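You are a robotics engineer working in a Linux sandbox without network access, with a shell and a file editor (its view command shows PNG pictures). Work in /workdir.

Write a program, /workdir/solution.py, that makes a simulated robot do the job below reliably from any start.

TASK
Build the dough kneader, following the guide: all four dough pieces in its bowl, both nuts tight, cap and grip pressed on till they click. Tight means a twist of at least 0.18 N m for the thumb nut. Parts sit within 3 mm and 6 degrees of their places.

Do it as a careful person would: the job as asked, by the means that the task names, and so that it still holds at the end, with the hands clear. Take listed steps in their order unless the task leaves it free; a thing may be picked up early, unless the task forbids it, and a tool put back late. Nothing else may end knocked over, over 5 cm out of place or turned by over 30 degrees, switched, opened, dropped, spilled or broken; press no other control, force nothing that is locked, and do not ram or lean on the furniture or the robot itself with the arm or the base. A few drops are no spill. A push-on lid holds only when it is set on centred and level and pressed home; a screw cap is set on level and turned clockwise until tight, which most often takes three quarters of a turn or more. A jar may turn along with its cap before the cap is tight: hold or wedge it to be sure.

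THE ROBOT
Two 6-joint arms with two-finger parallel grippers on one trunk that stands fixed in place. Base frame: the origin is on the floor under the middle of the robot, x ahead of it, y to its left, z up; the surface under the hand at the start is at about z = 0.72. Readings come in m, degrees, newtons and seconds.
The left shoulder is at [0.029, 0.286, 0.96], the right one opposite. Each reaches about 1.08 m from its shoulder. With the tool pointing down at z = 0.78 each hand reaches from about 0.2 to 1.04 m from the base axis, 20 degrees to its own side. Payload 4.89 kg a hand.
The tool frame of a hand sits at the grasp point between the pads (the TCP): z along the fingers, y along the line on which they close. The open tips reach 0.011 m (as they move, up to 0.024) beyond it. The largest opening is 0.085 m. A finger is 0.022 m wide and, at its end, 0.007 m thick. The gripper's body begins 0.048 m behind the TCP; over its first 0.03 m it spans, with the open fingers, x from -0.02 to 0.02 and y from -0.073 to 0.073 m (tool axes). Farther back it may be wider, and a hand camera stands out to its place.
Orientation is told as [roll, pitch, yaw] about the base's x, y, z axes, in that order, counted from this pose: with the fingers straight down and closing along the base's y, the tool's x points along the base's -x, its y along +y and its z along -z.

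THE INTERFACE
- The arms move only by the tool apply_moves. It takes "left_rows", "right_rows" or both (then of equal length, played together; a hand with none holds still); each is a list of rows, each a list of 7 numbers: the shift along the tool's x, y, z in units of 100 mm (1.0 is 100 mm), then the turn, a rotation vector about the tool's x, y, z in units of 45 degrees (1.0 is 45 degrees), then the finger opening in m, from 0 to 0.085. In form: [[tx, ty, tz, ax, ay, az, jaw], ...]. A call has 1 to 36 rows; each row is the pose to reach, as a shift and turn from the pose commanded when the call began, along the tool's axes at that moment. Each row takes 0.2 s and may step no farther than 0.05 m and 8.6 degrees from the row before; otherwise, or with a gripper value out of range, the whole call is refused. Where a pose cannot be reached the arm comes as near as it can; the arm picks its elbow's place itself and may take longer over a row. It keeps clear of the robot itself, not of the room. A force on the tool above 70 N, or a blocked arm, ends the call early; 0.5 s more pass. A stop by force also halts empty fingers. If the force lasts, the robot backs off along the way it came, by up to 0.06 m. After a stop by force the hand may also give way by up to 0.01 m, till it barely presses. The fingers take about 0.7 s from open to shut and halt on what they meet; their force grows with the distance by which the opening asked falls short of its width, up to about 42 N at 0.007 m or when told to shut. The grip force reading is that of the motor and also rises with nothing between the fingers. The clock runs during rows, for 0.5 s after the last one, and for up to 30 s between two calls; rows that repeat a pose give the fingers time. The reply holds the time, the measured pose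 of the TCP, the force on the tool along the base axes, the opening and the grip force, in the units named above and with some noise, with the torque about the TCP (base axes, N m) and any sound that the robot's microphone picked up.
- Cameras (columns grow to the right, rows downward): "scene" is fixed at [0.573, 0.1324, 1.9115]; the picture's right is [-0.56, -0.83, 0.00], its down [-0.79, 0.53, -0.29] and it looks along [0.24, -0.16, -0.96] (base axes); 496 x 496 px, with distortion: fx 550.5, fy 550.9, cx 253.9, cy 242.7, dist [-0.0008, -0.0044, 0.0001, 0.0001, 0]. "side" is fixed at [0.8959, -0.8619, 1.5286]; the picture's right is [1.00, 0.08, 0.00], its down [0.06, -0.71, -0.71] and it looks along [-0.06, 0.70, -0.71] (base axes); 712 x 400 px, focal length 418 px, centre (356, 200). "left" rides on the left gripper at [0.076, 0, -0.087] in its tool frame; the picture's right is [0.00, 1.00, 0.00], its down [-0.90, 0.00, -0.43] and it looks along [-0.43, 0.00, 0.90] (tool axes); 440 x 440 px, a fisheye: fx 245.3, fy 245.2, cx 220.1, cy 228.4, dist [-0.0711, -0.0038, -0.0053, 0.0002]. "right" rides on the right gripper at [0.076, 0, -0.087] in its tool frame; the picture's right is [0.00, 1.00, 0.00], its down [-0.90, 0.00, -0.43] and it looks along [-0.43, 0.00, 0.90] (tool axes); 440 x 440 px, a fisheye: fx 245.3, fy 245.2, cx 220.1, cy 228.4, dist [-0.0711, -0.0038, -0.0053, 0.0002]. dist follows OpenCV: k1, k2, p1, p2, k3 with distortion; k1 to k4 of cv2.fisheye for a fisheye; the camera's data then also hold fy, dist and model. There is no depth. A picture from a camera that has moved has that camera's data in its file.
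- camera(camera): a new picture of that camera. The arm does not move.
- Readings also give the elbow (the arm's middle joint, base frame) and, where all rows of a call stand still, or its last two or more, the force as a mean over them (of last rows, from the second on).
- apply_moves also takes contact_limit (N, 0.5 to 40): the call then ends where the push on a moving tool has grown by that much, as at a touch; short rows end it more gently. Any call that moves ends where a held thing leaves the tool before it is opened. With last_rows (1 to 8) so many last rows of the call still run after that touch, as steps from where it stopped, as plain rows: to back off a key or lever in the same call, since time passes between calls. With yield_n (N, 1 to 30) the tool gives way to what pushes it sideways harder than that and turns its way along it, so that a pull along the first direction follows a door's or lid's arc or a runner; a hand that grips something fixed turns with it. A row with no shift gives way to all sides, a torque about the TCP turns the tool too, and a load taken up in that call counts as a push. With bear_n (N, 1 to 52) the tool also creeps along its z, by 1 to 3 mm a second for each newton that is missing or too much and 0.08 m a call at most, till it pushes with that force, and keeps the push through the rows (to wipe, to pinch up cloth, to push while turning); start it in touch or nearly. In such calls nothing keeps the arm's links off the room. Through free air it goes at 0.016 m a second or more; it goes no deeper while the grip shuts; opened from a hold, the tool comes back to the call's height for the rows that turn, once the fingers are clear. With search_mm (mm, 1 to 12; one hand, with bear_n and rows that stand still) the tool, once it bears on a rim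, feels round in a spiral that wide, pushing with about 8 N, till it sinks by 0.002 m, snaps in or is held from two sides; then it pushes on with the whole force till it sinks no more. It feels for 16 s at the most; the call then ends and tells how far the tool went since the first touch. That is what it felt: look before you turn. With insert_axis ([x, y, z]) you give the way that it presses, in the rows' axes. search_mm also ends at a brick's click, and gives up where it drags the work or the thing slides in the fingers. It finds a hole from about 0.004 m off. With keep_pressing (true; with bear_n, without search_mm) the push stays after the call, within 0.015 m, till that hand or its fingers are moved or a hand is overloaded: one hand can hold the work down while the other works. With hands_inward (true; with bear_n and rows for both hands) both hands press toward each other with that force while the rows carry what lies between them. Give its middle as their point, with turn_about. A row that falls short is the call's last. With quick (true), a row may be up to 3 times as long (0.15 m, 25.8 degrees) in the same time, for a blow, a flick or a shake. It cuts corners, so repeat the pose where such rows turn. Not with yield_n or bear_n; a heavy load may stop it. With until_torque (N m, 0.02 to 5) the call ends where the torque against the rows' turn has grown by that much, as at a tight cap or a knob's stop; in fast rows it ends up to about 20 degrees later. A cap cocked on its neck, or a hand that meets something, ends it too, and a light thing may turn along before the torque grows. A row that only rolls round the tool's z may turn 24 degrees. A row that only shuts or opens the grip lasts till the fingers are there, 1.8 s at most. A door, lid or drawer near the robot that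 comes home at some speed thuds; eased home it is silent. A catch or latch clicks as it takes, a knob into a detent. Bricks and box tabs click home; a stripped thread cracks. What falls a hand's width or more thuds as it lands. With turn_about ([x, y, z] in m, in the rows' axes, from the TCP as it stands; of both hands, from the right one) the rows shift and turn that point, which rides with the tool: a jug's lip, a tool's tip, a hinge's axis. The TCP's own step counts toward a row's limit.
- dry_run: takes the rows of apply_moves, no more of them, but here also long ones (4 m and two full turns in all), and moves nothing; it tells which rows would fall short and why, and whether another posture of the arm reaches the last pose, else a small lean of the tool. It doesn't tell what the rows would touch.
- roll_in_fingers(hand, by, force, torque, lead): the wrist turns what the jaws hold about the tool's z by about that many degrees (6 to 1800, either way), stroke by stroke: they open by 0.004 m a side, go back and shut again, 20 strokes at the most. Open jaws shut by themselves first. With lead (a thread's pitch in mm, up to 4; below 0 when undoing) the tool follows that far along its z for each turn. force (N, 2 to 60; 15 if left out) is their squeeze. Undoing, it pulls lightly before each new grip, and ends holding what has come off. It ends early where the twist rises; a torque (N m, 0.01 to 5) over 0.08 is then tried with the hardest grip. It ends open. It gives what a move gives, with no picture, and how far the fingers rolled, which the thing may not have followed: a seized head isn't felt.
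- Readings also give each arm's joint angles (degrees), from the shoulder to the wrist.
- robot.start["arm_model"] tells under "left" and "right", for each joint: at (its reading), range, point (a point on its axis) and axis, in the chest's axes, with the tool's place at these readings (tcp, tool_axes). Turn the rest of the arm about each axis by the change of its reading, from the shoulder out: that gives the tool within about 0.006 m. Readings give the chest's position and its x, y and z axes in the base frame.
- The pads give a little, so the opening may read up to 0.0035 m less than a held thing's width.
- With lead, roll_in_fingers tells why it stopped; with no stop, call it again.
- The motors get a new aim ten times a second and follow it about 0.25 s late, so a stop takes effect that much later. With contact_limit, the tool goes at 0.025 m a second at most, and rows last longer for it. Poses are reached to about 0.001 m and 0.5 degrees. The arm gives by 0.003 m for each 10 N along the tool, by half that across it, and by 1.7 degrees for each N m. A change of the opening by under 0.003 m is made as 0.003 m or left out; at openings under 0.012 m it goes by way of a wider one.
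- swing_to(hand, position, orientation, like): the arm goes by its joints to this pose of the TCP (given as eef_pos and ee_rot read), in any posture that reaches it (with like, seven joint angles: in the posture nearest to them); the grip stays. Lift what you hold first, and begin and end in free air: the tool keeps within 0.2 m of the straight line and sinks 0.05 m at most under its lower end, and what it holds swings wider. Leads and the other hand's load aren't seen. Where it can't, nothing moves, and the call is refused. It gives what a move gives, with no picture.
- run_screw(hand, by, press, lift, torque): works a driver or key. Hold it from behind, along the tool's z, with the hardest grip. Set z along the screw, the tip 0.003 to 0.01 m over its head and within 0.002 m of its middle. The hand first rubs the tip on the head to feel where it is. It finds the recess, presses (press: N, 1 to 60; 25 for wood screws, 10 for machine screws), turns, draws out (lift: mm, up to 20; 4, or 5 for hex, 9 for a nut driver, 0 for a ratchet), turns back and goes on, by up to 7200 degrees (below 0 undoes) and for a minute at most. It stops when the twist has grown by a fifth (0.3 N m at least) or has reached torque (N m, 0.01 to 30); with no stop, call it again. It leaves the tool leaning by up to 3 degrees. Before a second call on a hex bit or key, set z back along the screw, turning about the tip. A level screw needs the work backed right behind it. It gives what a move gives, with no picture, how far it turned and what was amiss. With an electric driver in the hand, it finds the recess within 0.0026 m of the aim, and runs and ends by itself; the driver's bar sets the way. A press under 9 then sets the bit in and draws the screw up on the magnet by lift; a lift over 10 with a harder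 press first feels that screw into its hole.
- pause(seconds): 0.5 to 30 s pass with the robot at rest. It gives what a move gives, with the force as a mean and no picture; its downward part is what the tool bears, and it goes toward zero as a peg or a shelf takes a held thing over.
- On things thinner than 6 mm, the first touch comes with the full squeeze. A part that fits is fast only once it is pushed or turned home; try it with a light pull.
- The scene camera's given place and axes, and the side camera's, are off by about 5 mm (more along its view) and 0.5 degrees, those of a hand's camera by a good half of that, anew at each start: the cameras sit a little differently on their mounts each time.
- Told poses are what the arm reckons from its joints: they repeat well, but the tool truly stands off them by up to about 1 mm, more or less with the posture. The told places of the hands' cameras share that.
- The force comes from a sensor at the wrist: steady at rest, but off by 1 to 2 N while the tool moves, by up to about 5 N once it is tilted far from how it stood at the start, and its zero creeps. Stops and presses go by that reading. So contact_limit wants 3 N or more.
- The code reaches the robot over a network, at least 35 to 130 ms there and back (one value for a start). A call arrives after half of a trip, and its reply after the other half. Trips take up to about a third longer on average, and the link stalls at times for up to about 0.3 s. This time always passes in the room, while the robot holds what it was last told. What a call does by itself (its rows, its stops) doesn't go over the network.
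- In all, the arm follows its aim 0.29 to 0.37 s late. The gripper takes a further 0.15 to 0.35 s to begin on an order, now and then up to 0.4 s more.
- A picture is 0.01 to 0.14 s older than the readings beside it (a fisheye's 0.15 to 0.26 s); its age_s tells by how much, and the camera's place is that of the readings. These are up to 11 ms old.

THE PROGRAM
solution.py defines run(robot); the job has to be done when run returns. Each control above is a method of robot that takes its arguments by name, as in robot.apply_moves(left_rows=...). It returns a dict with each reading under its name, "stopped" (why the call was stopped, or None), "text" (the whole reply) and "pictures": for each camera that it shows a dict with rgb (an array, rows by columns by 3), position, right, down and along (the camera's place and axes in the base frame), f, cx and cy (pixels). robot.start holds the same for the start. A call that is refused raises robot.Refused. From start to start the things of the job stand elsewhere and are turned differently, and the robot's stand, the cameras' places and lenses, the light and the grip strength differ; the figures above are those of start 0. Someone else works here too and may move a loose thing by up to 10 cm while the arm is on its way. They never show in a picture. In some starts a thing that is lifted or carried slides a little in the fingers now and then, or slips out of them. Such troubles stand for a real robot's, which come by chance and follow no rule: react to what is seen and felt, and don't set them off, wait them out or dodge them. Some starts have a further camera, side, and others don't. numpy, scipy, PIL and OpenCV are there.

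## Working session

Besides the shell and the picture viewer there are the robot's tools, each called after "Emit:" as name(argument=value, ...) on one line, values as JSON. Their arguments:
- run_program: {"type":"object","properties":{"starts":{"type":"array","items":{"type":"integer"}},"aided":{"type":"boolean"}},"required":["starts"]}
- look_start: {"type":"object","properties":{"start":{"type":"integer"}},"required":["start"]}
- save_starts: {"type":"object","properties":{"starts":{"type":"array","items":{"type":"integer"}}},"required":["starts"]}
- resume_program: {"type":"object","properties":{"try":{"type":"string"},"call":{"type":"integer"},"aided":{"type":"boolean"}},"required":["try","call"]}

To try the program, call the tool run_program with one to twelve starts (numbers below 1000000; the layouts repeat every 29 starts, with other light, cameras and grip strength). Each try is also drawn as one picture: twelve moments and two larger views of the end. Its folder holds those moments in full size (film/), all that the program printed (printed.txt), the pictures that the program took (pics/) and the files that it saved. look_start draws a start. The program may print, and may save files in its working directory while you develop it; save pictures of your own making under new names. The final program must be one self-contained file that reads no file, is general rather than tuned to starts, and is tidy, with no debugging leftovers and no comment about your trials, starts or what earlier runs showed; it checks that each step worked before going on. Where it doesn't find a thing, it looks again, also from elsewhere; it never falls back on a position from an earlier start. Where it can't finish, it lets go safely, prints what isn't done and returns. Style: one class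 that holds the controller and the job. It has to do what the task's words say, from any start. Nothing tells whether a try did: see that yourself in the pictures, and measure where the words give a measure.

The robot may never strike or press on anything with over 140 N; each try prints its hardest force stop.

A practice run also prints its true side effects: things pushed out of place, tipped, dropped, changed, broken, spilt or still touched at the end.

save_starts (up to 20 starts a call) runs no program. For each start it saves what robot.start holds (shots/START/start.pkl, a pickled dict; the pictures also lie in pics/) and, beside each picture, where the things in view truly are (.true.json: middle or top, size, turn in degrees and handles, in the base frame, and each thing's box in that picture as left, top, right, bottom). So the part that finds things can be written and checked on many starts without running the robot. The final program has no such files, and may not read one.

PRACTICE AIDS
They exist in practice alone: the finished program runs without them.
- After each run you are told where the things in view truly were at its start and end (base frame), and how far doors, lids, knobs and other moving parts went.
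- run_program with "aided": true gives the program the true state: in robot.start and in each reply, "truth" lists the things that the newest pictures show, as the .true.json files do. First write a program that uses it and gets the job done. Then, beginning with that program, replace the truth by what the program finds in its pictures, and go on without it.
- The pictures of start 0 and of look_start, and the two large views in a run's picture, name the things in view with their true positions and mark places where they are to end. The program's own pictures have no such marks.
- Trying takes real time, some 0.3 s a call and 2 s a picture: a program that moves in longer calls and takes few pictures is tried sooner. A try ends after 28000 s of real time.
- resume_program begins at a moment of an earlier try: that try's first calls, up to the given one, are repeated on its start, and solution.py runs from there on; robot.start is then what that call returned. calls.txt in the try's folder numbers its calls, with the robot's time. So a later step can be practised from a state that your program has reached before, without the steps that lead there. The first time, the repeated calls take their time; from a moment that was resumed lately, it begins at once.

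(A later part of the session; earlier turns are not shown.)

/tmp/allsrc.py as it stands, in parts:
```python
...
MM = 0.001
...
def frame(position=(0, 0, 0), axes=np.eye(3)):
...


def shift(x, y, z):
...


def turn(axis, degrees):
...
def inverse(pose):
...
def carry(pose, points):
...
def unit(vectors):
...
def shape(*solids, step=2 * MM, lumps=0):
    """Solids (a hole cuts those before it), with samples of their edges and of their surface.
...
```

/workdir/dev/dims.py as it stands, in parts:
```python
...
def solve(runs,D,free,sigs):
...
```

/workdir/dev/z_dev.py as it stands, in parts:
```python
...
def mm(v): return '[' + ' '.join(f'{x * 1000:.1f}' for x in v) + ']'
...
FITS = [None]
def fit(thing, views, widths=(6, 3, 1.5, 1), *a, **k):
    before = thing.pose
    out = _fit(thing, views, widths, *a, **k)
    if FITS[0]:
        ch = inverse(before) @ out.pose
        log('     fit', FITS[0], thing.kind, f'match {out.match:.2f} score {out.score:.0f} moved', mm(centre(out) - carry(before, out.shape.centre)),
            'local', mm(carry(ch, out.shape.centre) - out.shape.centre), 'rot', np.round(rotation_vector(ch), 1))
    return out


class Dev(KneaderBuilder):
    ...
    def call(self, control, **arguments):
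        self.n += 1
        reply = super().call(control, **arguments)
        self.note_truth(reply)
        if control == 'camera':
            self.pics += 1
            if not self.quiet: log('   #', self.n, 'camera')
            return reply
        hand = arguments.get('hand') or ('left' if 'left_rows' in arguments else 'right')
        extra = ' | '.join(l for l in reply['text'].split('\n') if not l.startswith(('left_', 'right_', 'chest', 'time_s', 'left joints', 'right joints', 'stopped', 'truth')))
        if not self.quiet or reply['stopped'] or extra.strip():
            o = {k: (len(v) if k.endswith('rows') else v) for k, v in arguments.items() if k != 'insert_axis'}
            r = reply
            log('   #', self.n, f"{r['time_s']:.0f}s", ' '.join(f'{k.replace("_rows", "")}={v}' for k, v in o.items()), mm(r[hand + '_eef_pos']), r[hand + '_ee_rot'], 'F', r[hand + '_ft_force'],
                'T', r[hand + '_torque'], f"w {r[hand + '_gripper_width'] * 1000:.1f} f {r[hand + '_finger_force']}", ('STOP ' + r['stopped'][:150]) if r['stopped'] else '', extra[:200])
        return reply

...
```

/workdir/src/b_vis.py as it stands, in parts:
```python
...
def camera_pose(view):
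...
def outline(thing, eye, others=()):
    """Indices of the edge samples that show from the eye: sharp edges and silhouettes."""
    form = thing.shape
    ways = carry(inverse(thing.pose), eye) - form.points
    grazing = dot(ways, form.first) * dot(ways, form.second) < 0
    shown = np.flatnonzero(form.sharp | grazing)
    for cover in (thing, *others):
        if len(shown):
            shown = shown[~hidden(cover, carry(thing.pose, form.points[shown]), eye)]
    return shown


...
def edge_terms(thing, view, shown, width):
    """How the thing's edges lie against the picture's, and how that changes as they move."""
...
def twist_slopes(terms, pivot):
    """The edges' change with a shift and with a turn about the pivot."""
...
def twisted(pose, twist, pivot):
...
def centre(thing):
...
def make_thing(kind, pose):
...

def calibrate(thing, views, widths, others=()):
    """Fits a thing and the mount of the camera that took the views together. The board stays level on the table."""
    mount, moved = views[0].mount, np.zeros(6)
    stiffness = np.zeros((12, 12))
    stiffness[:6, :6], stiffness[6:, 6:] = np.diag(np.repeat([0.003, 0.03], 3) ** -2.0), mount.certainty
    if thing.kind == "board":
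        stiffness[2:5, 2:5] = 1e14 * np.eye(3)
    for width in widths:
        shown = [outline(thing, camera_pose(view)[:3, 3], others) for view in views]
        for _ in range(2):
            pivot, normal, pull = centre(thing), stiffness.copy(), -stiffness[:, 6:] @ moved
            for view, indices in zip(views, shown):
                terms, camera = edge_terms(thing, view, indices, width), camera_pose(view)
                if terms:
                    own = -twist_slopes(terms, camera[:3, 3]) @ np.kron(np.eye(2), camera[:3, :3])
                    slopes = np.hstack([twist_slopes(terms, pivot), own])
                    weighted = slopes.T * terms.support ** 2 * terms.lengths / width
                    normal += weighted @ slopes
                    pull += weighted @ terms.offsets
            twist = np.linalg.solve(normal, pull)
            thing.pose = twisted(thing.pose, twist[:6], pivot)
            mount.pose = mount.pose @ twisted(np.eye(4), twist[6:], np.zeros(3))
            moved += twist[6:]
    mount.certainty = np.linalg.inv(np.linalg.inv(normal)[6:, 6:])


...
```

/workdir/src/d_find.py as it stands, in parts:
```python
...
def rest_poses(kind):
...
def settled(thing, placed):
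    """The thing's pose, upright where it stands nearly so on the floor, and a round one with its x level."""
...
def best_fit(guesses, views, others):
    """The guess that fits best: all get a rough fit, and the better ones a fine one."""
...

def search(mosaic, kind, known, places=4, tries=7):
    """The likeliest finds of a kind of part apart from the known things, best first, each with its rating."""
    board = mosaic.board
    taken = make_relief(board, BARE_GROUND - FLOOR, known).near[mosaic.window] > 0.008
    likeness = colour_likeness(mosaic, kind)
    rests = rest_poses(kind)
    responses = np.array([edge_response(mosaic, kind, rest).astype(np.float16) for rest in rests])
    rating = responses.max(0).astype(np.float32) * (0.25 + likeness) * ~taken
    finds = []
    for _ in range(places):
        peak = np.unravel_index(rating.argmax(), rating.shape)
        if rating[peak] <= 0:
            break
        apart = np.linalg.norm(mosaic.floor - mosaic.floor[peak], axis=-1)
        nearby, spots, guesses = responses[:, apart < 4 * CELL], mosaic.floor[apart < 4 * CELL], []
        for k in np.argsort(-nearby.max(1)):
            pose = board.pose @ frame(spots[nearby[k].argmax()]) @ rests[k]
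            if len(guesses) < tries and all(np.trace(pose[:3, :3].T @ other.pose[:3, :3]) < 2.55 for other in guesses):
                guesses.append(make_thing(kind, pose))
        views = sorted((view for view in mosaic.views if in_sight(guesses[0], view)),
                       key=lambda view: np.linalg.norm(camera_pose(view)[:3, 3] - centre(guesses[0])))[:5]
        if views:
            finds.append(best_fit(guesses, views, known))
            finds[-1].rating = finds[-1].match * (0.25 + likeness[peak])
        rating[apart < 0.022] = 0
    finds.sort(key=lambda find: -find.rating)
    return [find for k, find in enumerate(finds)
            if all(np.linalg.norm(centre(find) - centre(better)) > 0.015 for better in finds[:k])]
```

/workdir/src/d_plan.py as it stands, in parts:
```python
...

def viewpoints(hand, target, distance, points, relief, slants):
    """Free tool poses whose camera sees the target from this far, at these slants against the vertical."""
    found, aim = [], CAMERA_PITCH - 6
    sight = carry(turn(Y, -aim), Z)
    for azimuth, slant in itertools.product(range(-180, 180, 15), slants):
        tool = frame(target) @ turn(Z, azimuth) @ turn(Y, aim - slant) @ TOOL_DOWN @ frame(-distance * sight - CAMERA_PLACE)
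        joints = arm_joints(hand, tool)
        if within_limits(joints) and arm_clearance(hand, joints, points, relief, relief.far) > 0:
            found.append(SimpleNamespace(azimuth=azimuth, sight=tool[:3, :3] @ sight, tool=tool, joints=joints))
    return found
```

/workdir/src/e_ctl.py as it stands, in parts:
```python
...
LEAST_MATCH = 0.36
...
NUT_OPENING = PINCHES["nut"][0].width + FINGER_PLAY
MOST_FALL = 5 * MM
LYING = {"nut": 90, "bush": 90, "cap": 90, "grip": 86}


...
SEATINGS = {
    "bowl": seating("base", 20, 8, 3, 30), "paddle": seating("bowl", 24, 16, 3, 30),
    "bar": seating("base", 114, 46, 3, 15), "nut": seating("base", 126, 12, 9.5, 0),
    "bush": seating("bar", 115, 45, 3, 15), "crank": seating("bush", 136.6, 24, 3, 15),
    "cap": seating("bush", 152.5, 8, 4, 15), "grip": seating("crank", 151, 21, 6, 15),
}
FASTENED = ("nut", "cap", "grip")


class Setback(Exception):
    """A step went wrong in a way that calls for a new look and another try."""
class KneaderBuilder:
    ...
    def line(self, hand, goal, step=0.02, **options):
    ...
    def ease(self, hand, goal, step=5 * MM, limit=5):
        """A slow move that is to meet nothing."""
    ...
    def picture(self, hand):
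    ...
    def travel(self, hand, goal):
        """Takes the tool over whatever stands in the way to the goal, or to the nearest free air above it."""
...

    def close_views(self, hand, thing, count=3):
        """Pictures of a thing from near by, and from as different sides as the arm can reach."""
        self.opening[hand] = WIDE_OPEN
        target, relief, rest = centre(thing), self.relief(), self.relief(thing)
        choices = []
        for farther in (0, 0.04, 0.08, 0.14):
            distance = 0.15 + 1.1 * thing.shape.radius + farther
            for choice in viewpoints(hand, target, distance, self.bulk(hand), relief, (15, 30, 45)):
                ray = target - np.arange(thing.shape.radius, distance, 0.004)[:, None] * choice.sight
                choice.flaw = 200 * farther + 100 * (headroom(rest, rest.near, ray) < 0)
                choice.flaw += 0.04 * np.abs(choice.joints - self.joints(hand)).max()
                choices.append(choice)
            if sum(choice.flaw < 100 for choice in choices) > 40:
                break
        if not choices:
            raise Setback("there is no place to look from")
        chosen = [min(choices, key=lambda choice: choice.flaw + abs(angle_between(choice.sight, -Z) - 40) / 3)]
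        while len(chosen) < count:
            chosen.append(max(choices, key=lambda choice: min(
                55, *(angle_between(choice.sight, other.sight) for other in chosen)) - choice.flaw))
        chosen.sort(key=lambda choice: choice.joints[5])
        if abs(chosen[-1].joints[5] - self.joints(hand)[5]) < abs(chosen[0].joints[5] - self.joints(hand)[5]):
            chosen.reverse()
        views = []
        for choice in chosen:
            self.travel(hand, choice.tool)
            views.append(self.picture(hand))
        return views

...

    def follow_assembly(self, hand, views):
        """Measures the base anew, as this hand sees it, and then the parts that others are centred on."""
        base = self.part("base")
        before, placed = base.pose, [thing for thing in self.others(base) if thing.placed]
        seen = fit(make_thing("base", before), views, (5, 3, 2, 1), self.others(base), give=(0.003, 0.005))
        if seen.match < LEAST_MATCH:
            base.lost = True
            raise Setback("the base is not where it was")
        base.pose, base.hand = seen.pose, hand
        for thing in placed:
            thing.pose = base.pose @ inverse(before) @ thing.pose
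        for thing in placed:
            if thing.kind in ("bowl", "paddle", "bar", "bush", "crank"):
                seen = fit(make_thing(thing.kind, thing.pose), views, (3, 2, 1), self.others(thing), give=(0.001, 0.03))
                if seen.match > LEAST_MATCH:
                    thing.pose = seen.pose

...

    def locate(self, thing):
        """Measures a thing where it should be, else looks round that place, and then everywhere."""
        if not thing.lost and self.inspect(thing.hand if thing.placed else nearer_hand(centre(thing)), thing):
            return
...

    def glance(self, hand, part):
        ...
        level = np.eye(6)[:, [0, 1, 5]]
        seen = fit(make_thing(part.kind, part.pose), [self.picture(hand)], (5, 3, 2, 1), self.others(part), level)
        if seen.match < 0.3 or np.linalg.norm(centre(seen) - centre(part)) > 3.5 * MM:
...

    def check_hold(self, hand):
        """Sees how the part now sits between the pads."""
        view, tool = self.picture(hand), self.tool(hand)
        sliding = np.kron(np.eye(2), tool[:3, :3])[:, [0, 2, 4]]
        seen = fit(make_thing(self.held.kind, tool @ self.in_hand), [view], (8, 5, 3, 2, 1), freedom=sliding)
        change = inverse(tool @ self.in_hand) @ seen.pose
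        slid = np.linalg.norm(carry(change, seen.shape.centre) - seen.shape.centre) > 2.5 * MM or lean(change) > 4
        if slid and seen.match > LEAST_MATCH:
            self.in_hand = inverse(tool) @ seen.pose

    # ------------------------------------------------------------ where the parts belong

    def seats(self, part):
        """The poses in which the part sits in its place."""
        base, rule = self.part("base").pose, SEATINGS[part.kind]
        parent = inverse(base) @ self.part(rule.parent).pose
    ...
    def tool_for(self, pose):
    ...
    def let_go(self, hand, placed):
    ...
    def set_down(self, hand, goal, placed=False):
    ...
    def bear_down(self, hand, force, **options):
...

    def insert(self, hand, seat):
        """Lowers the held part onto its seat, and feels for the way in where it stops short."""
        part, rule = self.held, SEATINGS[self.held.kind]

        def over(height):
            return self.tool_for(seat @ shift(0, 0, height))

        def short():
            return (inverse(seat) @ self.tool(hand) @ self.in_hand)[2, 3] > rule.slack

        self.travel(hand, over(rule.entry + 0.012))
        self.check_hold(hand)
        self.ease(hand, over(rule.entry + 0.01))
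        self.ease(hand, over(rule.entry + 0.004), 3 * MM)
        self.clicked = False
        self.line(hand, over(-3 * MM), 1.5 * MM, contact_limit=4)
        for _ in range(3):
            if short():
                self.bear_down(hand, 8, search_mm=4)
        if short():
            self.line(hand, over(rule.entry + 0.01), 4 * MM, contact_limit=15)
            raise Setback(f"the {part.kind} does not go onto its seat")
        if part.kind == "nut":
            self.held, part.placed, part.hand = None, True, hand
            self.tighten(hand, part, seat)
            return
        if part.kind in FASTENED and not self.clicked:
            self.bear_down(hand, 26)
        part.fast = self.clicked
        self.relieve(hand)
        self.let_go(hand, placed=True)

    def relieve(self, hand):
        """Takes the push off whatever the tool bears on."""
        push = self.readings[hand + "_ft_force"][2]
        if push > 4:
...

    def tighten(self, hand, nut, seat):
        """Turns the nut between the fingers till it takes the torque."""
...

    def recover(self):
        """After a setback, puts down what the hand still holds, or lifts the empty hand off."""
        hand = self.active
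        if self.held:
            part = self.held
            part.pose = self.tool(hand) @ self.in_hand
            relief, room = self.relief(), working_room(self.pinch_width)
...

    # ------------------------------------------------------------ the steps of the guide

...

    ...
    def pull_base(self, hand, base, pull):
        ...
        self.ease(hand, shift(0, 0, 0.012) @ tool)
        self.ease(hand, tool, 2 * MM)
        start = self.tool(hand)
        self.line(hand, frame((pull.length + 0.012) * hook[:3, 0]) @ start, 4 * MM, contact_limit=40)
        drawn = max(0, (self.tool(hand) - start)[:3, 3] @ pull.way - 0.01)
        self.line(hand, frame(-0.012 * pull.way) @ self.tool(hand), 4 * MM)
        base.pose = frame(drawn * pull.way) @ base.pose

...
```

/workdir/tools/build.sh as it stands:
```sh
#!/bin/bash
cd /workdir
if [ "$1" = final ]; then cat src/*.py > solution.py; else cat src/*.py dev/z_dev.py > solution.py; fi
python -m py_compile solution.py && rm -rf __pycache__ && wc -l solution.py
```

View /workdir/v/a.png

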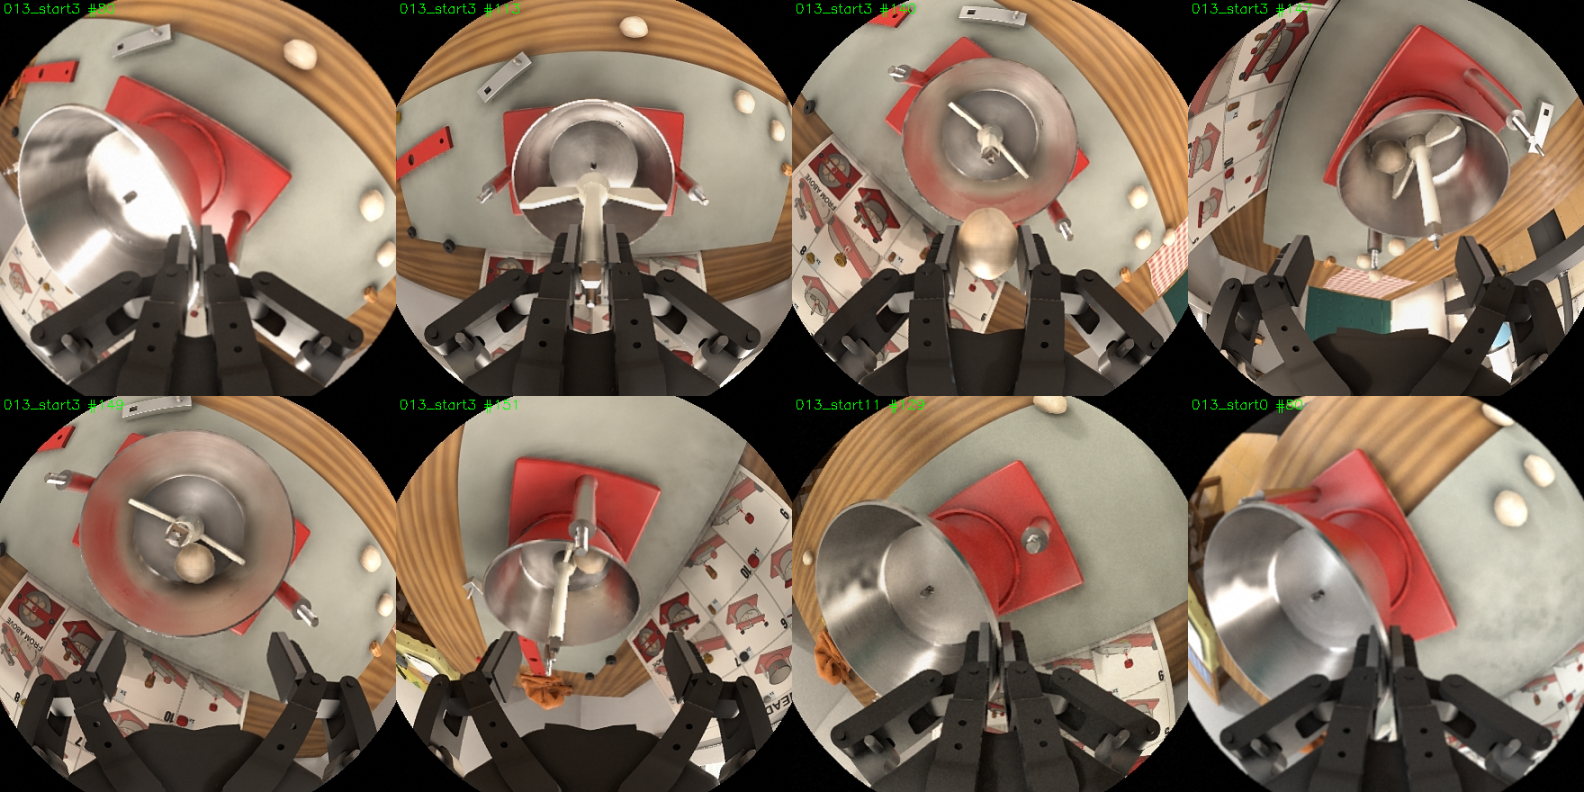

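```bash
cd /workdir && python - <<'EOF'
p='src/b_vis.py'; s=open(p).read()
a=s.index("def fit("); b=s.index("def calibrate")
s=s[:a]+'''def fit(thing, views, widths=(6, 3, 1.5, 1), others=(), freedom=np.eye(6), give=(0.01, 0.3), riders=()):
    """Moves the thing, and its riders with it, till the edges lie on those of the pictures, and rates the match.

    `freedom` holds, as columns, the twists that it may make; `give` is the shift (m) and the turn
    (radians) that are plausible from where it starts.
    """
    stiffness = np.diag(np.repeat(give, 3) ** -2.0) * 20
    group, moved = (thing, *riders), np.zeros(6)
    for width in widths:
        shown = [(member, view, outline(member, camera_pose(view)[:3, 3], (*others, *group)))
                 for member in group for view in views]
        for _ in range(2):
            pivot, normal, pull = centre(thing), stiffness.copy(), -stiffness @ moved
            found = [terms for sight in shown if (terms := edge_terms(*sight, width))]
            for terms in found:
                slopes = twist_slopes(terms, pivot)
                weighted = slopes.T * terms.support ** 2 * terms.lengths / width
                normal += weighted @ slopes
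                pull += weighted @ terms.offsets
            twist = freedom @ np.linalg.solve(freedom.T @ normal @ freedom, freedom.T @ pull)
            for member in group:
                member.pose = twisted(member.pose, twist, pivot)
            moved += twist
    length = sum(terms.lengths.sum() for terms in found)
    thing.match = sum(terms.support @ terms.lengths for terms in found) / max(length, 20)
    thing.score = (thing.match - 0.25) * length
    return thing


'''+s[b:]
s=s.replace('''    for cover in (thing, *others):
        if len(shown):''','''    for cover in (thing, *(other for other in others if other is not thing)):
        if len(shown):''')
s=s.replace('''def fit(thing''','''def double(thing):
    return make_thing(thing.kind, thing.pose)


def fit(thing''')
open(p,'w').write(s)

p='src/d_find.py'; s=open(p).read()
a=s.index("    finds.sort(key=lambda find: -find.rating)")
s=s[:a]+'''    return distinct(sorted(finds, key=lambda find: -find.rating), 0.015)
'''
s=s.replace('''def search(''','''def distinct(finds, gap):
    """The finds that keep this gap from all that are listed before them."""
    kept = []
    for find in finds:
        if all(np.linalg.norm(centre(find) - centre(better)) > gap for better in kept):
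            kept.append(find)
    return kept


def search(''')
open(p,'w').write(s)

p='src/e_ctl.py'; s=open(p).read()
s=s.replace('''    def close_views(self, hand, thing, count=3):''','''    def close_views(self, hand, thing, count=3, slants=(15, 30, 45)):''')
s=s.replace("relief, (15, 30, 45)):","relief, slants):")
a=s.index("    def follow_assembly"); b=s.index("    def locate")
s=s[:a]+'''    def assembly(self):
        """The parts that have been put on the base."""
        return [thing for thing in self.others() if thing.placed]

    def follow_assembly(self, hand, views, doubtful=None):
        """Measures the base and its parts anew, as this hand sees them: first as one body, then one by one."""
        base = self.part("base")
        firm = [thing for thing in self.assembly() if thing.kind in FIRM and thing is not doubtful]
        seen = fit(double(base), views, (5, 3, 2), self.others(base, *firm), give=(0.003, 0.005), riders=map(double, firm))
        if seen.match < LEAST_MATCH:
            base.lost = True
            raise Setback("the base is not where it was")
        self.move_assembly(seen.pose)
        base.hand = hand
        for thing in (base, *firm):
            give = (0.001, 0.003 if thing is base else 0.03)
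            seen = fit(double(thing), views, (2, 1.5, 1), self.others(thing), give=give)
            if seen.match > LEAST_MATCH:
                thing.pose = seen.pose

    def move_assembly(self, pose):
        base = self.part("base")
        for thing in self.assembly():
            thing.pose = pose @ inverse(base.pose) @ thing.pose
        base.pose = pose

    def inspect(self, hand, thing):
        """Measures a thing from near by. Tells whether it is there."""
        if thing.placed and thing.kind == "dough":
            return self.count_dough(hand, thing)
        views = self.close_views(hand, thing)
        if thing.placed:
            self.follow_assembly(hand, views, thing)
        guesses, others = [thing.pose], self.others(thing)
        if thing.shape.radius < 0.03 and not thing.placed:
            guesses += [frame(centre(thing) - carry(rest, thing.shape.centre)) @ rest for rest in rest_poses(thing.kind)]
        seen = best_fit([make_thing(thing.kind, pose) for pose in guesses], views, others)
        twins = [other for other in others if other.kind == thing.kind]
        if seen.match < LEAST_MATCH or any(np.linalg.norm(centre(seen) - centre(twin)) < 0.012 for twin in twins):
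            return False
        if seen.match > 0.45 and thing.kind != "dough" and not thing.placed:
            calibrate(seen, views, (1.5, 1), others)
        thing.pose, thing.match, thing.hand = settled(seen, thing.placed), seen.match, hand
        return True

    def count_dough(self, hand, newest):
        """Looks into the bowl, and tells whether all the dough that was put in is there."""
        bowl = self.part("bowl")
        views = self.close_views(hand, bowl, slants=(5, 15))
        self.follow_assembly(hand, views)
        pieces = sorted((piece for piece in self.assembly() if piece.kind == "dough"), key=lambda piece: piece is newest)
        guesses = [make_thing("dough", bowl.pose @ turn(Z, yaw) @ shift(0.039, 0, 0.004)) for yaw in range(0, 360, 20)]
        finds = [fit(guess, views, (7, 4, 3), self.others(*pieces), np.eye(6)[:, :3]) for guess in guesses]
        finds = distinct(sorted((find for find in finds if find.match > LEAST_MATCH), key=lambda find: -find.score), 0.028)
        for piece, find in zip(pieces, finds):
            piece.pose, piece.match = find.pose, find.match
        return len(finds) >= len(pieces)

'''+s[b:]
a=s.index("    def check_hold"); b=s.index("    # ------------------------------------------------------------ where the parts belong")
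s=s[:a]+'''    def check_hold(self, hand):
        """Sees whether the part has slid or swung between the pads, and how it sits now."""
        if self.held.kind == "dough":
            return
        views, tool = [self.picture(hand)], self.tool(hand)
        sliding = np.kron(np.eye(2), tool[:3, :3])[:, [0, 2, 4]]
        down = unit(tool[:3, [0, 2]] @ -tool[2, [0, 2]])
        guesses = [make_thing(self.held.kind, frame(slide * MM * down) @ tool @ self.in_hand) for slide in (0, 0, 3, 6, 10)]
        still = fit(guesses[0], views, (2, 1), freedom=sliding, give=(0.0002, 0.003))
        slid = max((fit(guess, views, (5, 3, 2, 1), freedom=sliding, give=(0.002, 0.1)) for guess in guesses[1:]),
                   key=lambda guess: guess.match)
        if slid.match > max(still.match + 0.06, LEAST_MATCH):
            self.in_hand = inverse(tool) @ slid.pose

'''+s[b:]
s=s.replace('''FASTENED = ("nut", "cap", "grip")''','''FASTENED = ("nut", "cap", "grip")
FIRM = ("bowl", "paddle", "bar", "bush", "crank")''')
s=s.replace('''fit(make_thing(part.kind, part.pose), [self.picture''','''fit(double(part), [self.picture''')
s=s.replace('''        self.ease(hand, tool, 2 * MM)
        start = self.tool(hand)
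        self.line(hand, frame((pull.length + 0.012) * hook[:3, 0]) @ start, 4 * MM, contact_limit=40)
        drawn = max(0, (self.tool(hand) - start)[:3, 3] @ pull.way - 0.01)
        self.line(hand, frame(-0.012 * pull.way) @ self.tool(hand), 4 * MM)
''','''        self.line(hand, shift(0, 0, -6 * MM) @ tool, 1.5 * MM, contact_limit=4)
        start = self.tool(hand)
        self.line(hand, frame((pull.length + 0.012) * hook[:3, 0]) @ start, 4 * MM, bear_n=8)
        drawn = max(0, (self.tool(hand) - start)[:3, 3] @ pull.way - 0.006)
        self.line(hand, frame(0.012 * (Z - pull.way)) @ self.tool(hand), 4 * MM)
''')
a=s.index("    def insert("); b=s.index("    def relieve")
s=s[:a]+'''    def insert(self, hand, seat):
        """Lowers the held part onto its seat, and feels for the way in where it stops short."""
        part, rule = self.held, SEATINGS[self.held.kind]

        def over(height):
            return self.tool_for(seat @ shift(0, 0, height))

        def height():
            return (inverse(seat) @ self.tool(hand) @ self.in_hand)[2, 3]

        self.travel(hand, over(rule.entry + 0.015))
        self.check_hold(hand)
        self.ease(hand, over(rule.entry + 0.015))
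        self.clicked = False
        if not self.line(hand, over(rule.entry + 0.004), 3 * MM, contact_limit=4):
            self.line(hand, over(-3 * MM), 1.5 * MM, contact_limit=4)
        if height() > rule.slack and part.kind != "nut":
            self.check_hold(hand)
        for allowance in (0, MOST_SLIDE, MOST_SLIDE):
            if height() > rule.slack + allowance:
                self.bear_down(hand, 8, search_mm=4)
        if height() > rule.slack + MOST_SLIDE:
            self.line(hand, over(rule.entry + 0.015), 4 * MM, contact_limit=15)
            raise Setback(f"the {part.kind} does not go onto its seat")
        if part.kind == "nut":
            self.held, part.placed, part.hand = None, True, hand
            self.tighten(hand, part, seat)
            return
        if part.kind in FASTENED and not self.clicked:
            self.bear_down(hand, 26)
        part.fast = self.clicked
        self.relieve(hand)
        self.let_go(hand, placed=True)

'''+s[b:]
s=s.replace("MOST_FALL = 5 * MM\n","MOST_FALL = 5 * MM\nMOST_SLIDE = 5 * MM\n")
a=s.index("    def recover("); b=s.index("    # ------------------------------------------------------------ the steps of the guide")
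s=s[:a]+'''    def recover(self):
        """After a setback, puts what the hand still holds back where it was taken from."""
        if self.held:
            self.set_down(self.active, self.held.pose)

'''+s[b:]
open(p,'w').write(s)

p='dev/z_dev.py'; s=open(p).read()
s=s.replace('''        if control == 'camera':
            self.pics += 1
''','''        if control == 'camera':
            self.pics += 1
            h = arguments['camera']
            with open('views.pkl', 'ab') as f:
                pickle.dump(dict(n=self.n, hand=h, tool=self.tool(h), w=self.width(h), mount=self.mounts[h].pose, tag=FITS[0], truth=reply.get('truth'),
                                 p={k: v for k, v in reply['pictures'][h].items() if k != 'rgb'}, held=self.held and self.held.kind, in_hand=self.in_hand,
                                 board=self.board.pose, things=[(t.kind, t.pose, t.placed, t.lost, t is self.held) for t in self.things]), f)
''')
s=s.replace('''    if FITS[0]:
        ch''','''    if FITS[0] and not (FITS[0] == 'follow_assembly' and len(widths) == 3 and widths[0] == 2 and out.match > 0.42):
        ch''')
s=s.replace("'local', mm(carry(ch, out.shape.centre) - out.shape.centre), ","")
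open(p,'w').write(s)
EOF
tools/build.sh
```

```text
1777 solution.py
```

Emit:
run_program(starts=[3,0,11,7,5,26], aided=true)

```text
start 3: the program ran to its end; ended at 1577 s after 568 calls; force stops 0; side effects: kn lump1 broken; kn lump2 broken; picture: runs/014_start3/film.png
truly, at the start (base frame, m): kneader base middle [0.822, -0.1, 0.798], turned -90.0 degrees; kneader bowl middle [0.882, 0.155, 0.769], turned -90.0 degrees; dough paddle middle [0.917, -0.325, 0.797], turned -90.0 degrees; dough piece middle [0.728, 0.242, 0.745], turned 50.0 degrees; dough piece middle [0.659, 0.319, 0.745], turned -37.0 degrees; dough piece middle [0.699, 0.142, 0.745], turned 27.0 degrees; dough piece middle [0.61, -0.044, 0.736], turned 161.0 degrees; cross bar middle [0.79, -0.457, 0.735], turned 102.0 degrees; brass bush middle [0.686, -0.515, 0.739], turned -157.0 degrees; crank arm middle [0.687, -0.227, 0.747], turned 125.0 degrees; thumb nut middle [0.984, -0.401, 0.738], turned -169.0 degrees; thumb nut middle [0.962, -0.536, 0.738], turned 15.0 degrees; red cap middle [0.604, -0.583, 0.727], turned -98.0 degrees; wooden grip middle [0.806, 0.305, 0.741], turned 91.0 degrees; orange t-shirt middle [0.843, -0.696, 0.752], its own corners (two of the hem, then the upper outer ends) [[0.764, -0.7, 0.721], [0.836, -0.692, 0.721], [0.892, -0.794, 0.721], [0.788, -0.619, 0.721]], the middle of its top edge [0.927, -0.718, 0.725], 21% lying open
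truly, at the end (base frame, m): kneader base middle [0.822, -0.1, 0.798], turned -90.0 degrees; kneader bowl middle [0.821, -0.099, 0.789], turned -54.0 degrees; dough paddle middle [0.822, -0.1, 0.821], turned -85.0 degrees; dough piece middle [0.845, -0.069, 0.769], turned 108.0 degrees; dough piece middle [0.797, -0.069, 0.769], turned -78.0 degrees; dough piece middle [0.851, -0.125, 0.769], turned -64.0 degrees; dough piece middle [0.793, -0.128, 0.769], turned -171.0 degrees; cross bar middle [0.823, -0.1, 0.849], turned -90.0 degrees; brass bush middle [0.822, -0.1, 0.854], turned -128.0 degrees; crank arm middle [0.825, -0.132, 0.881], turned -85.0 degrees; thumb nut middle [0.822, -0.206, 0.864], turned -179.0 degrees; thumb nut middle [0.822, 0.006, 0.864], turned 28.0 degrees; red cap middle [0.823, -0.101, 0.891], turned -29.0 degrees; wooden grip middle [0.828, -0.164, 0.896], turned 165.0 degrees; napkin middle [0.611, 0.489, 0.72], its own corners [[0.478, 0.625, 0.721], [0.474, 0.365, 0.721], [0.737, 0.358, 0.721], [0.741, 0.618, 0.722]], 100% lying open; kitchen scale tare button middle [0.225, -0.689, 0.779], slid to -0.0 (shut 0.0, open 0.002)
truly, parts that move: kitchen scale tare button slides from 0 (shut) to 2 (open) mm: -0 at the start, -0 to -0 on the way, -0 at the end
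The kneader is built.

start 0: the program ran to its end; ended at 1512 s after 519 calls; force stops 0; side effects: kn lump3 broken; picture: runs/014_start0/film.png
truly, at the start (base frame, m): kneader base middle [0.747, -0.055, 0.796], turned -19.0 degrees; kneader bowl middle [0.969, 0.199, 0.769], turned -100.0 degrees; dough paddle middle [1.017, -0.275, 0.797], turned -90.0 degrees; dough piece middle [0.739, 0.224, 0.739], turned 81.0 degrees; dough piece middle [0.761, 0.337, 0.745], turned 176.0 degrees; dough piece middle [0.822, 0.196, 0.745], turned 50.0 degrees; dough piece middle [0.83, 0.124, 0.745], turned 120.0 degrees; cross bar middle [0.922, -0.34, 0.735], turned -90.0 degrees; brass bush middle [0.731, -0.482, 0.73], turned -12.0 degrees; crank arm middle [0.843, -0.263, 0.747], turned -120.0 degrees; thumb nut middle [1.061, -0.375, 0.738], turned 101.0 degrees; thumb nut middle [1.067, -0.483, 0.738], turned 68.0 degrees; red cap middle [0.817, -0.387, 0.736], turned -35.0 degrees; wooden grip middle [0.88, 0.381, 0.741], turned 93.0 degrees
truly, at the end (base frame, m): kneader base middle [0.746, -0.055, 0.795], turned -19.0 degrees; kneader bowl middle [0.747, -0.054, 0.786], turned -164.0 degrees; dough paddle middle [0.744, -0.054, 0.819], turned -25.0 degrees; dough piece middle [0.713, -0.066, 0.765], turned 109.0 degrees; dough piece middle [0.765, -0.091, 0.767], turned 120.0 degrees; dough piece middle [0.782, -0.04, 0.768], turned 88.0 degrees; dough piece middle [0.73, -0.018, 0.766], turned 55.0 degrees; cross bar middle [0.743, -0.054, 0.846], turned -19.0 degrees; brass bush middle [0.743, -0.054, 0.852], turned 71.0 degrees; crank arm middle [0.713, -0.041, 0.877], turned 155.0 degrees; thumb nut middle [0.842,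 -0.09, 0.866], turned 116.0 degrees; thumb nut middle [0.642, -0.02, 0.856], turned 97.0 degrees; red cap middle [0.74, -0.054, 0.888], turned -8.0 degrees; wooden grip middle [0.682, -0.028, 0.891], turned -177.0 degrees; kitchen scale tare button middle [0.325, -0.639, 0.779], slid to -0.0 (shut 0.0, open 0.002); kitchen scale middle [0.38, -0.725, 0.769], turned 180.0 degrees
truly, parts that move: kitchen scale tare button slides from 0 (shut) to 2 (open) mm: -0 at the start, -0 to -0 on the way, -0 at the end
The kneader is built.

start 11: the program ran to its end; ended at 2009 s after 705 calls; force stops 0; side effects: none; picture: runs/014_start11/film.png
truly, at the start (base frame, m): kneader base middle [0.822, -0.05, 0.798], turned -90.0 degrees; kneader bowl middle [0.882, 0.205, 0.769], turned -90.0 degrees; dough paddle middle [0.917, -0.275, 0.797], turned -90.0 degrees; dough piece middle [0.675, 0.366, 0.745], turned 36.0 degrees; dough piece middle [0.596, 0.296, 0.735], turned 61.0 degrees; dough piece middle [0.668, 0.155, 0.745], turned -151.0 degrees; dough piece middle [0.699, -0.061, 0.745], turned 45.0 degrees; cross bar middle [0.822, -0.34, 0.735], turned -90.0 degrees; brass bush middle [0.735, -0.504, 0.734], turned -159.0 degrees; crank arm middle [0.658, -0.203, 0.747], turned -30.0 degrees; thumb nut middle [0.969, -0.393, 0.738], turned 80.0 degrees; thumb nut middle [0.917, -0.45, 0.738], turned -90.0 degrees; red cap middle [0.685, -0.413, 0.736], turned 103.0 degrees; wooden grip middle [0.765, 0.449, 0.732], turned 113.0 degrees
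truly, at the end (base frame, m): kneader base middle [0.801, -0.048, 0.798], turned -90.0 degrees; kneader bowl middle [0.801, -0.047, 0.789], turned -128.0 degrees; dough paddle middle [0.801, -0.046, 0.821], turned -87.0 degrees; dough piece middle [0.829, -0.018, 0.769], turned 75.0 degrees; dough piece middle [0.778, -0.074, 0.768], turned 88.0 degrees; dough piece middle [0.771, -0.02, 0.769], turned 178.0 degrees; dough piece middle [0.831, -0.072, 0.769], turned -28.0 degrees; cross bar middle [0.8, -0.047, 0.849], turned 90.0 degrees; brass bush middle [0.8, -0.046, 0.854], turned -37.0 degrees; crank arm middle [0.803, -0.077, 0.882], turned -87.0 degrees; thumb nut middle [0.8, 0.058, 0.864], turned 116.0 degrees; thumb nut middle [0.801, -0.154, 0.864], turned -63.0 degrees; red cap middle [0.801, -0.047, 0.89], turned 133.0 degrees; wooden grip middle [0.804, -0.11, 0.897], turned 27.0 degrees; napkin middle [0.611, 0.539, 0.72], its own corners [[0.478, 0.675, 0.721], [0.474, 0.415, 0.721], [0.737, 0.408, 0.721], [0.741, 0.668, 0.722]], 100% lying open; kitchen scale tare button middle [0.225, -0.639, 0.779], slid to -0.0 (shut 0.0, open 0.002)
truly, parts that move: kitchen scale tare button slides from 0 (shut) to 2 (open) mm: -0 at the start, -0 to -0 on the way, -0 at the end
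Not done: grip (it does not come to an end).

start 7: the program ran to its end; ended at 1885 s after 701 calls; force stops 1, the hardest at 70 N; side effects: none; picture: runs/014_start7/film.png
truly, at the start (base frame, m): kneader base middle [0.801, -0.165, 0.798], turned -6.0 degrees; kneader bowl middle [0.882, 0.105, 0.769], turned -90.0 degrees; dough paddle middle [0.917, -0.375, 0.797], turned -90.0 degrees; dough piece middle [0.568, 0.146, 0.736], turned 8.0 degrees; dough piece middle [0.639, 0.253, 0.739], turned -133.0 degrees; dough piece middle [0.644, 0.103, 0.74], turned 112.0 degrees; dough piece middle [0.598, 0.001, 0.736], turned -172.0 degrees; cross bar middle [0.791, -0.503, 0.735], turned -96.0 degrees; brass bush middle [0.67, -0.637, 0.73], turned -1.0 degrees; crank arm middle [0.61, -0.357, 0.738], turned 87.0 degrees; thumb nut middle [1.005, -0.478, 0.729], turned 76.0 degrees; thumb nut middle [0.93, -0.58, 0.738], turned -13.0 degrees; red cap middle [0.708, -0.643, 0.727], turned 137.0 degrees; wooden grip middle [0.85, 0.271, 0.741], turned -157.0 degrees
truly, at the end (base frame, m): kneader base middle [0.801, -0.165, 0.798], turned -6.0 degrees; kneader bowl middle [0.801, -0.164, 0.789], turned -91.0 degrees; dough paddle middle [0.802, -0.164, 0.821], turned -7.0 degrees; dough piece middle [0.77, -0.185, 0.769], turned 37.0 degrees; dough piece middle [0.83, -0.145, 0.769], turned 113.0 degrees; dough piece middle [0.779, -0.139, 0.769], turned 44.0 degrees; dough piece middle [0.828, -0.193, 0.769], turned 116.0 degrees; cross bar middle [0.802, -0.164, 0.849], turned -6.0 degrees; brass bush middle [0.683, -0.464, 0.739], turned 91.0 degrees; crank arm middle [0.61, -0.357, 0.738], turned 87.0 degrees; thumb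 nut middle [0.696, -0.155, 0.864], turned 66.0 degrees; thumb nut middle [0.907, -0.175, 0.864], turned -1.0 degrees; red cap middle [0.708, -0.643, 0.727], turned 137.0 degrees; wooden grip middle [0.847, 0.276, 0.741], turned 124.0 degrees; napkin middle [0.611, 0.439, 0.72], its own corners [[0.478, 0.575, 0.721], [0.474, 0.315, 0.721], [0.737, 0.308, 0.721], [0.741, 0.568, 0.722]], 100% lying open; kitchen scale tare button middle [0.225, -0.739, 0.779], slid to -0.0 (shut 0.0, open 0.002)
truly, parts that move: kitchen scale tare button slides from 0 (shut) to 2 (open) mm: -0 at the start, -0 to -0 on the way, -0 at the end
Not done: bush, crank, cap, grip (the fingers missed the bush).

start 5: the program ran to its end; ended at 1968 s after 735 calls; force stops 0; side effects: none; picture: runs/014_start5/film.png
truly, at the start (base frame, m): kneader base middle [0.815, -0.122, 0.798], turned -176.0 degrees; kneader bowl middle [0.882, 0.105, 0.769], turned -90.0 degrees; dough paddle middle [0.917, -0.375, 0.797], turned -90.0 degrees; dough piece middle [0.771, 0.234, 0.745], turned -63.0 degrees; dough piece middle [0.646, 0.26, 0.74], turned -67.0 degrees; dough piece middle [0.724, 0.078, 0.745], turned -101.0 degrees; dough piece middle [0.597, -0.07, 0.736], turned 37.0 degrees; cross bar middle [0.822, -0.44, 0.735], turned -90.0 degrees; brass bush middle [0.637, -0.464, 0.734], turned 25.0 degrees; crank arm middle [0.669, -0.293, 0.747], turned 44.0 degrees; thumb nut middle [0.989, -0.595, 0.733], turned 50.0 degrees; thumb nut middle [0.918, -0.606, 0.733], turned 173.0 degrees; red cap middle [0.733, -0.512, 0.736], turned -110.0 degrees; wooden grip middle [0.906, 0.23, 0.741], turned -8.0 degrees
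truly, at the end (base frame, m): kneader base middle [0.777, -0.121, 0.798], turned -176.0 degrees; kneader bowl middle [0.778, -0.12, 0.789], turned -121.0 degrees; dough paddle middle [0.778, -0.12, 0.821], turned 3.0 degrees; dough piece middle [0.804, -0.09, 0.769], turned -14.0 degrees; dough piece middle [0.752, -0.098, 0.769], turned -101.0 degrees; dough piece middle [0.81, -0.145, 0.769], turned 165.0 degrees; dough piece middle [0.752, -0.15, 0.769], turned 58.0 degrees; cross bar middle [0.778, -0.121, 0.849], turned 4.0 degrees; brass bush middle [0.778, -0.12, 0.854], turned 112.0 degrees; crank arm middle [0.747, -0.122, 0.882], turned -177.0 degrees; thumb nut middle [0.671, -0.128, 0.864], turned 101.0 degrees; thumb nut middle [0.883, -0.114, 0.864], turned -139.0 degrees; red cap middle [0.777, -0.12, 0.891], turned -80.0 degrees; wooden grip middle [0.714, -0.123, 0.897], turned -10.0 degrees; napkin middle [0.612, 0.438, 0.72], its own corners [[0.478, 0.575, 0.721], [0.474, 0.315, 0.721], [0.737, 0.307, 0.721], [0.741, 0.567, 0.722]], 100% lying open; kitchen scale tare button middle [0.225, -0.739, 0.779], slid to -0.0 (shut 0.0, open 0.002)
truly, parts that move: kitchen scale tare button slides from 0 (shut) to 2 (open) mm: -0 at the start, -0 to -0 on the way, -0 at the end
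The kneader is built.

start 26: the program ran to its end; ended at 1771 s after 645 calls; force stops 0; side effects: none; picture: runs/014_start26/film.png
truly, at the start (base frame, m): kneader base middle [0.872, -0.1, 0.798], turned -90.0 degrees; kneader bowl middle [0.932, 0.155, 0.769], turned -90.0 degrees; dough paddle middle [0.967, -0.325, 0.797], turned -90.0 degrees; dough piece middle [0.794, 0.2, 0.745], turned 132.0 degrees; dough piece middle [0.689, 0.247, 0.739], turned -27.0 degrees; dough piece middle [0.737, 0.137, 0.745], turned 10.0 degrees; dough piece middle [0.709, -0.109, 0.745], turned 36.0 degrees; cross bar middle [0.872, -0.39, 0.735], turned -90.0 degrees; brass bush middle [0.642, -0.469, 0.73], turned -69.0 degrees; crank arm middle [0.685, -0.001, 0.743], turned -109.0 degrees; thumb nut middle [1.046, -0.44, 0.733], turned 108.0 degrees; thumb nut middle [1.027, -0.525, 0.738], turned -144.0 degrees; red cap middle [0.791, -0.58, 0.727], turned -92.0 degrees; wooden grip middle [0.877, 0.316, 0.741], turned 39.0 degrees
truly, at the end (base frame, m): kneader base middle [0.846, -0.115, 0.798], turned -90.0 degrees; kneader bowl middle [0.845, -0.114, 0.789], turned -62.0 degrees; dough paddle middle [0.845, -0.114, 0.821], turned -88.0 degrees; dough piece middle [0.87, -0.145, 0.769], turned 52.0 degrees; dough piece middle [0.818, -0.088, 0.769], turned -76.0 degrees; dough piece middle [0.822, -0.138, 0.769], turned 25.0 degrees; dough piece middle [0.878, -0.089, 0.769], turned 43.0 degrees; cross bar middle [0.847, -0.115, 0.849], turned 90.0 degrees; brass bush middle [0.846, -0.114, 0.854], turned -56.0 degrees; crank arm middle [0.847, -0.146, 0.882], turned -87.0 degrees; thumb nut middle [0.846, -0.009, 0.864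], turned 116.0 degrees; thumb nut middle [0.845, -0.221, 0.864], turned -157.0 degrees; red cap middle [0.846, -0.116, 0.891], turned -99.0 degrees; wooden grip middle [0.849, -0.179, 0.896], turned 44.0 degrees; kitchen scale tare button middle [0.275, -0.689, 0.779], slid to -0.0 (shut 0.0, open 0.002); napkin middle [0.662, 0.488, 0.72], its own corners [[0.528, 0.625, 0.721], [0.524, 0.364, 0.721], [0.787, 0.357, 0.721], [0.791, 0.617, 0.722]], 100% lying open
truly, parts that move: kitchen scale tare button slides from 0 (shut) to 2 (open) mm: -0 at the start, -0 to -0 on the way, -0 at the end
The kneader is built.
```

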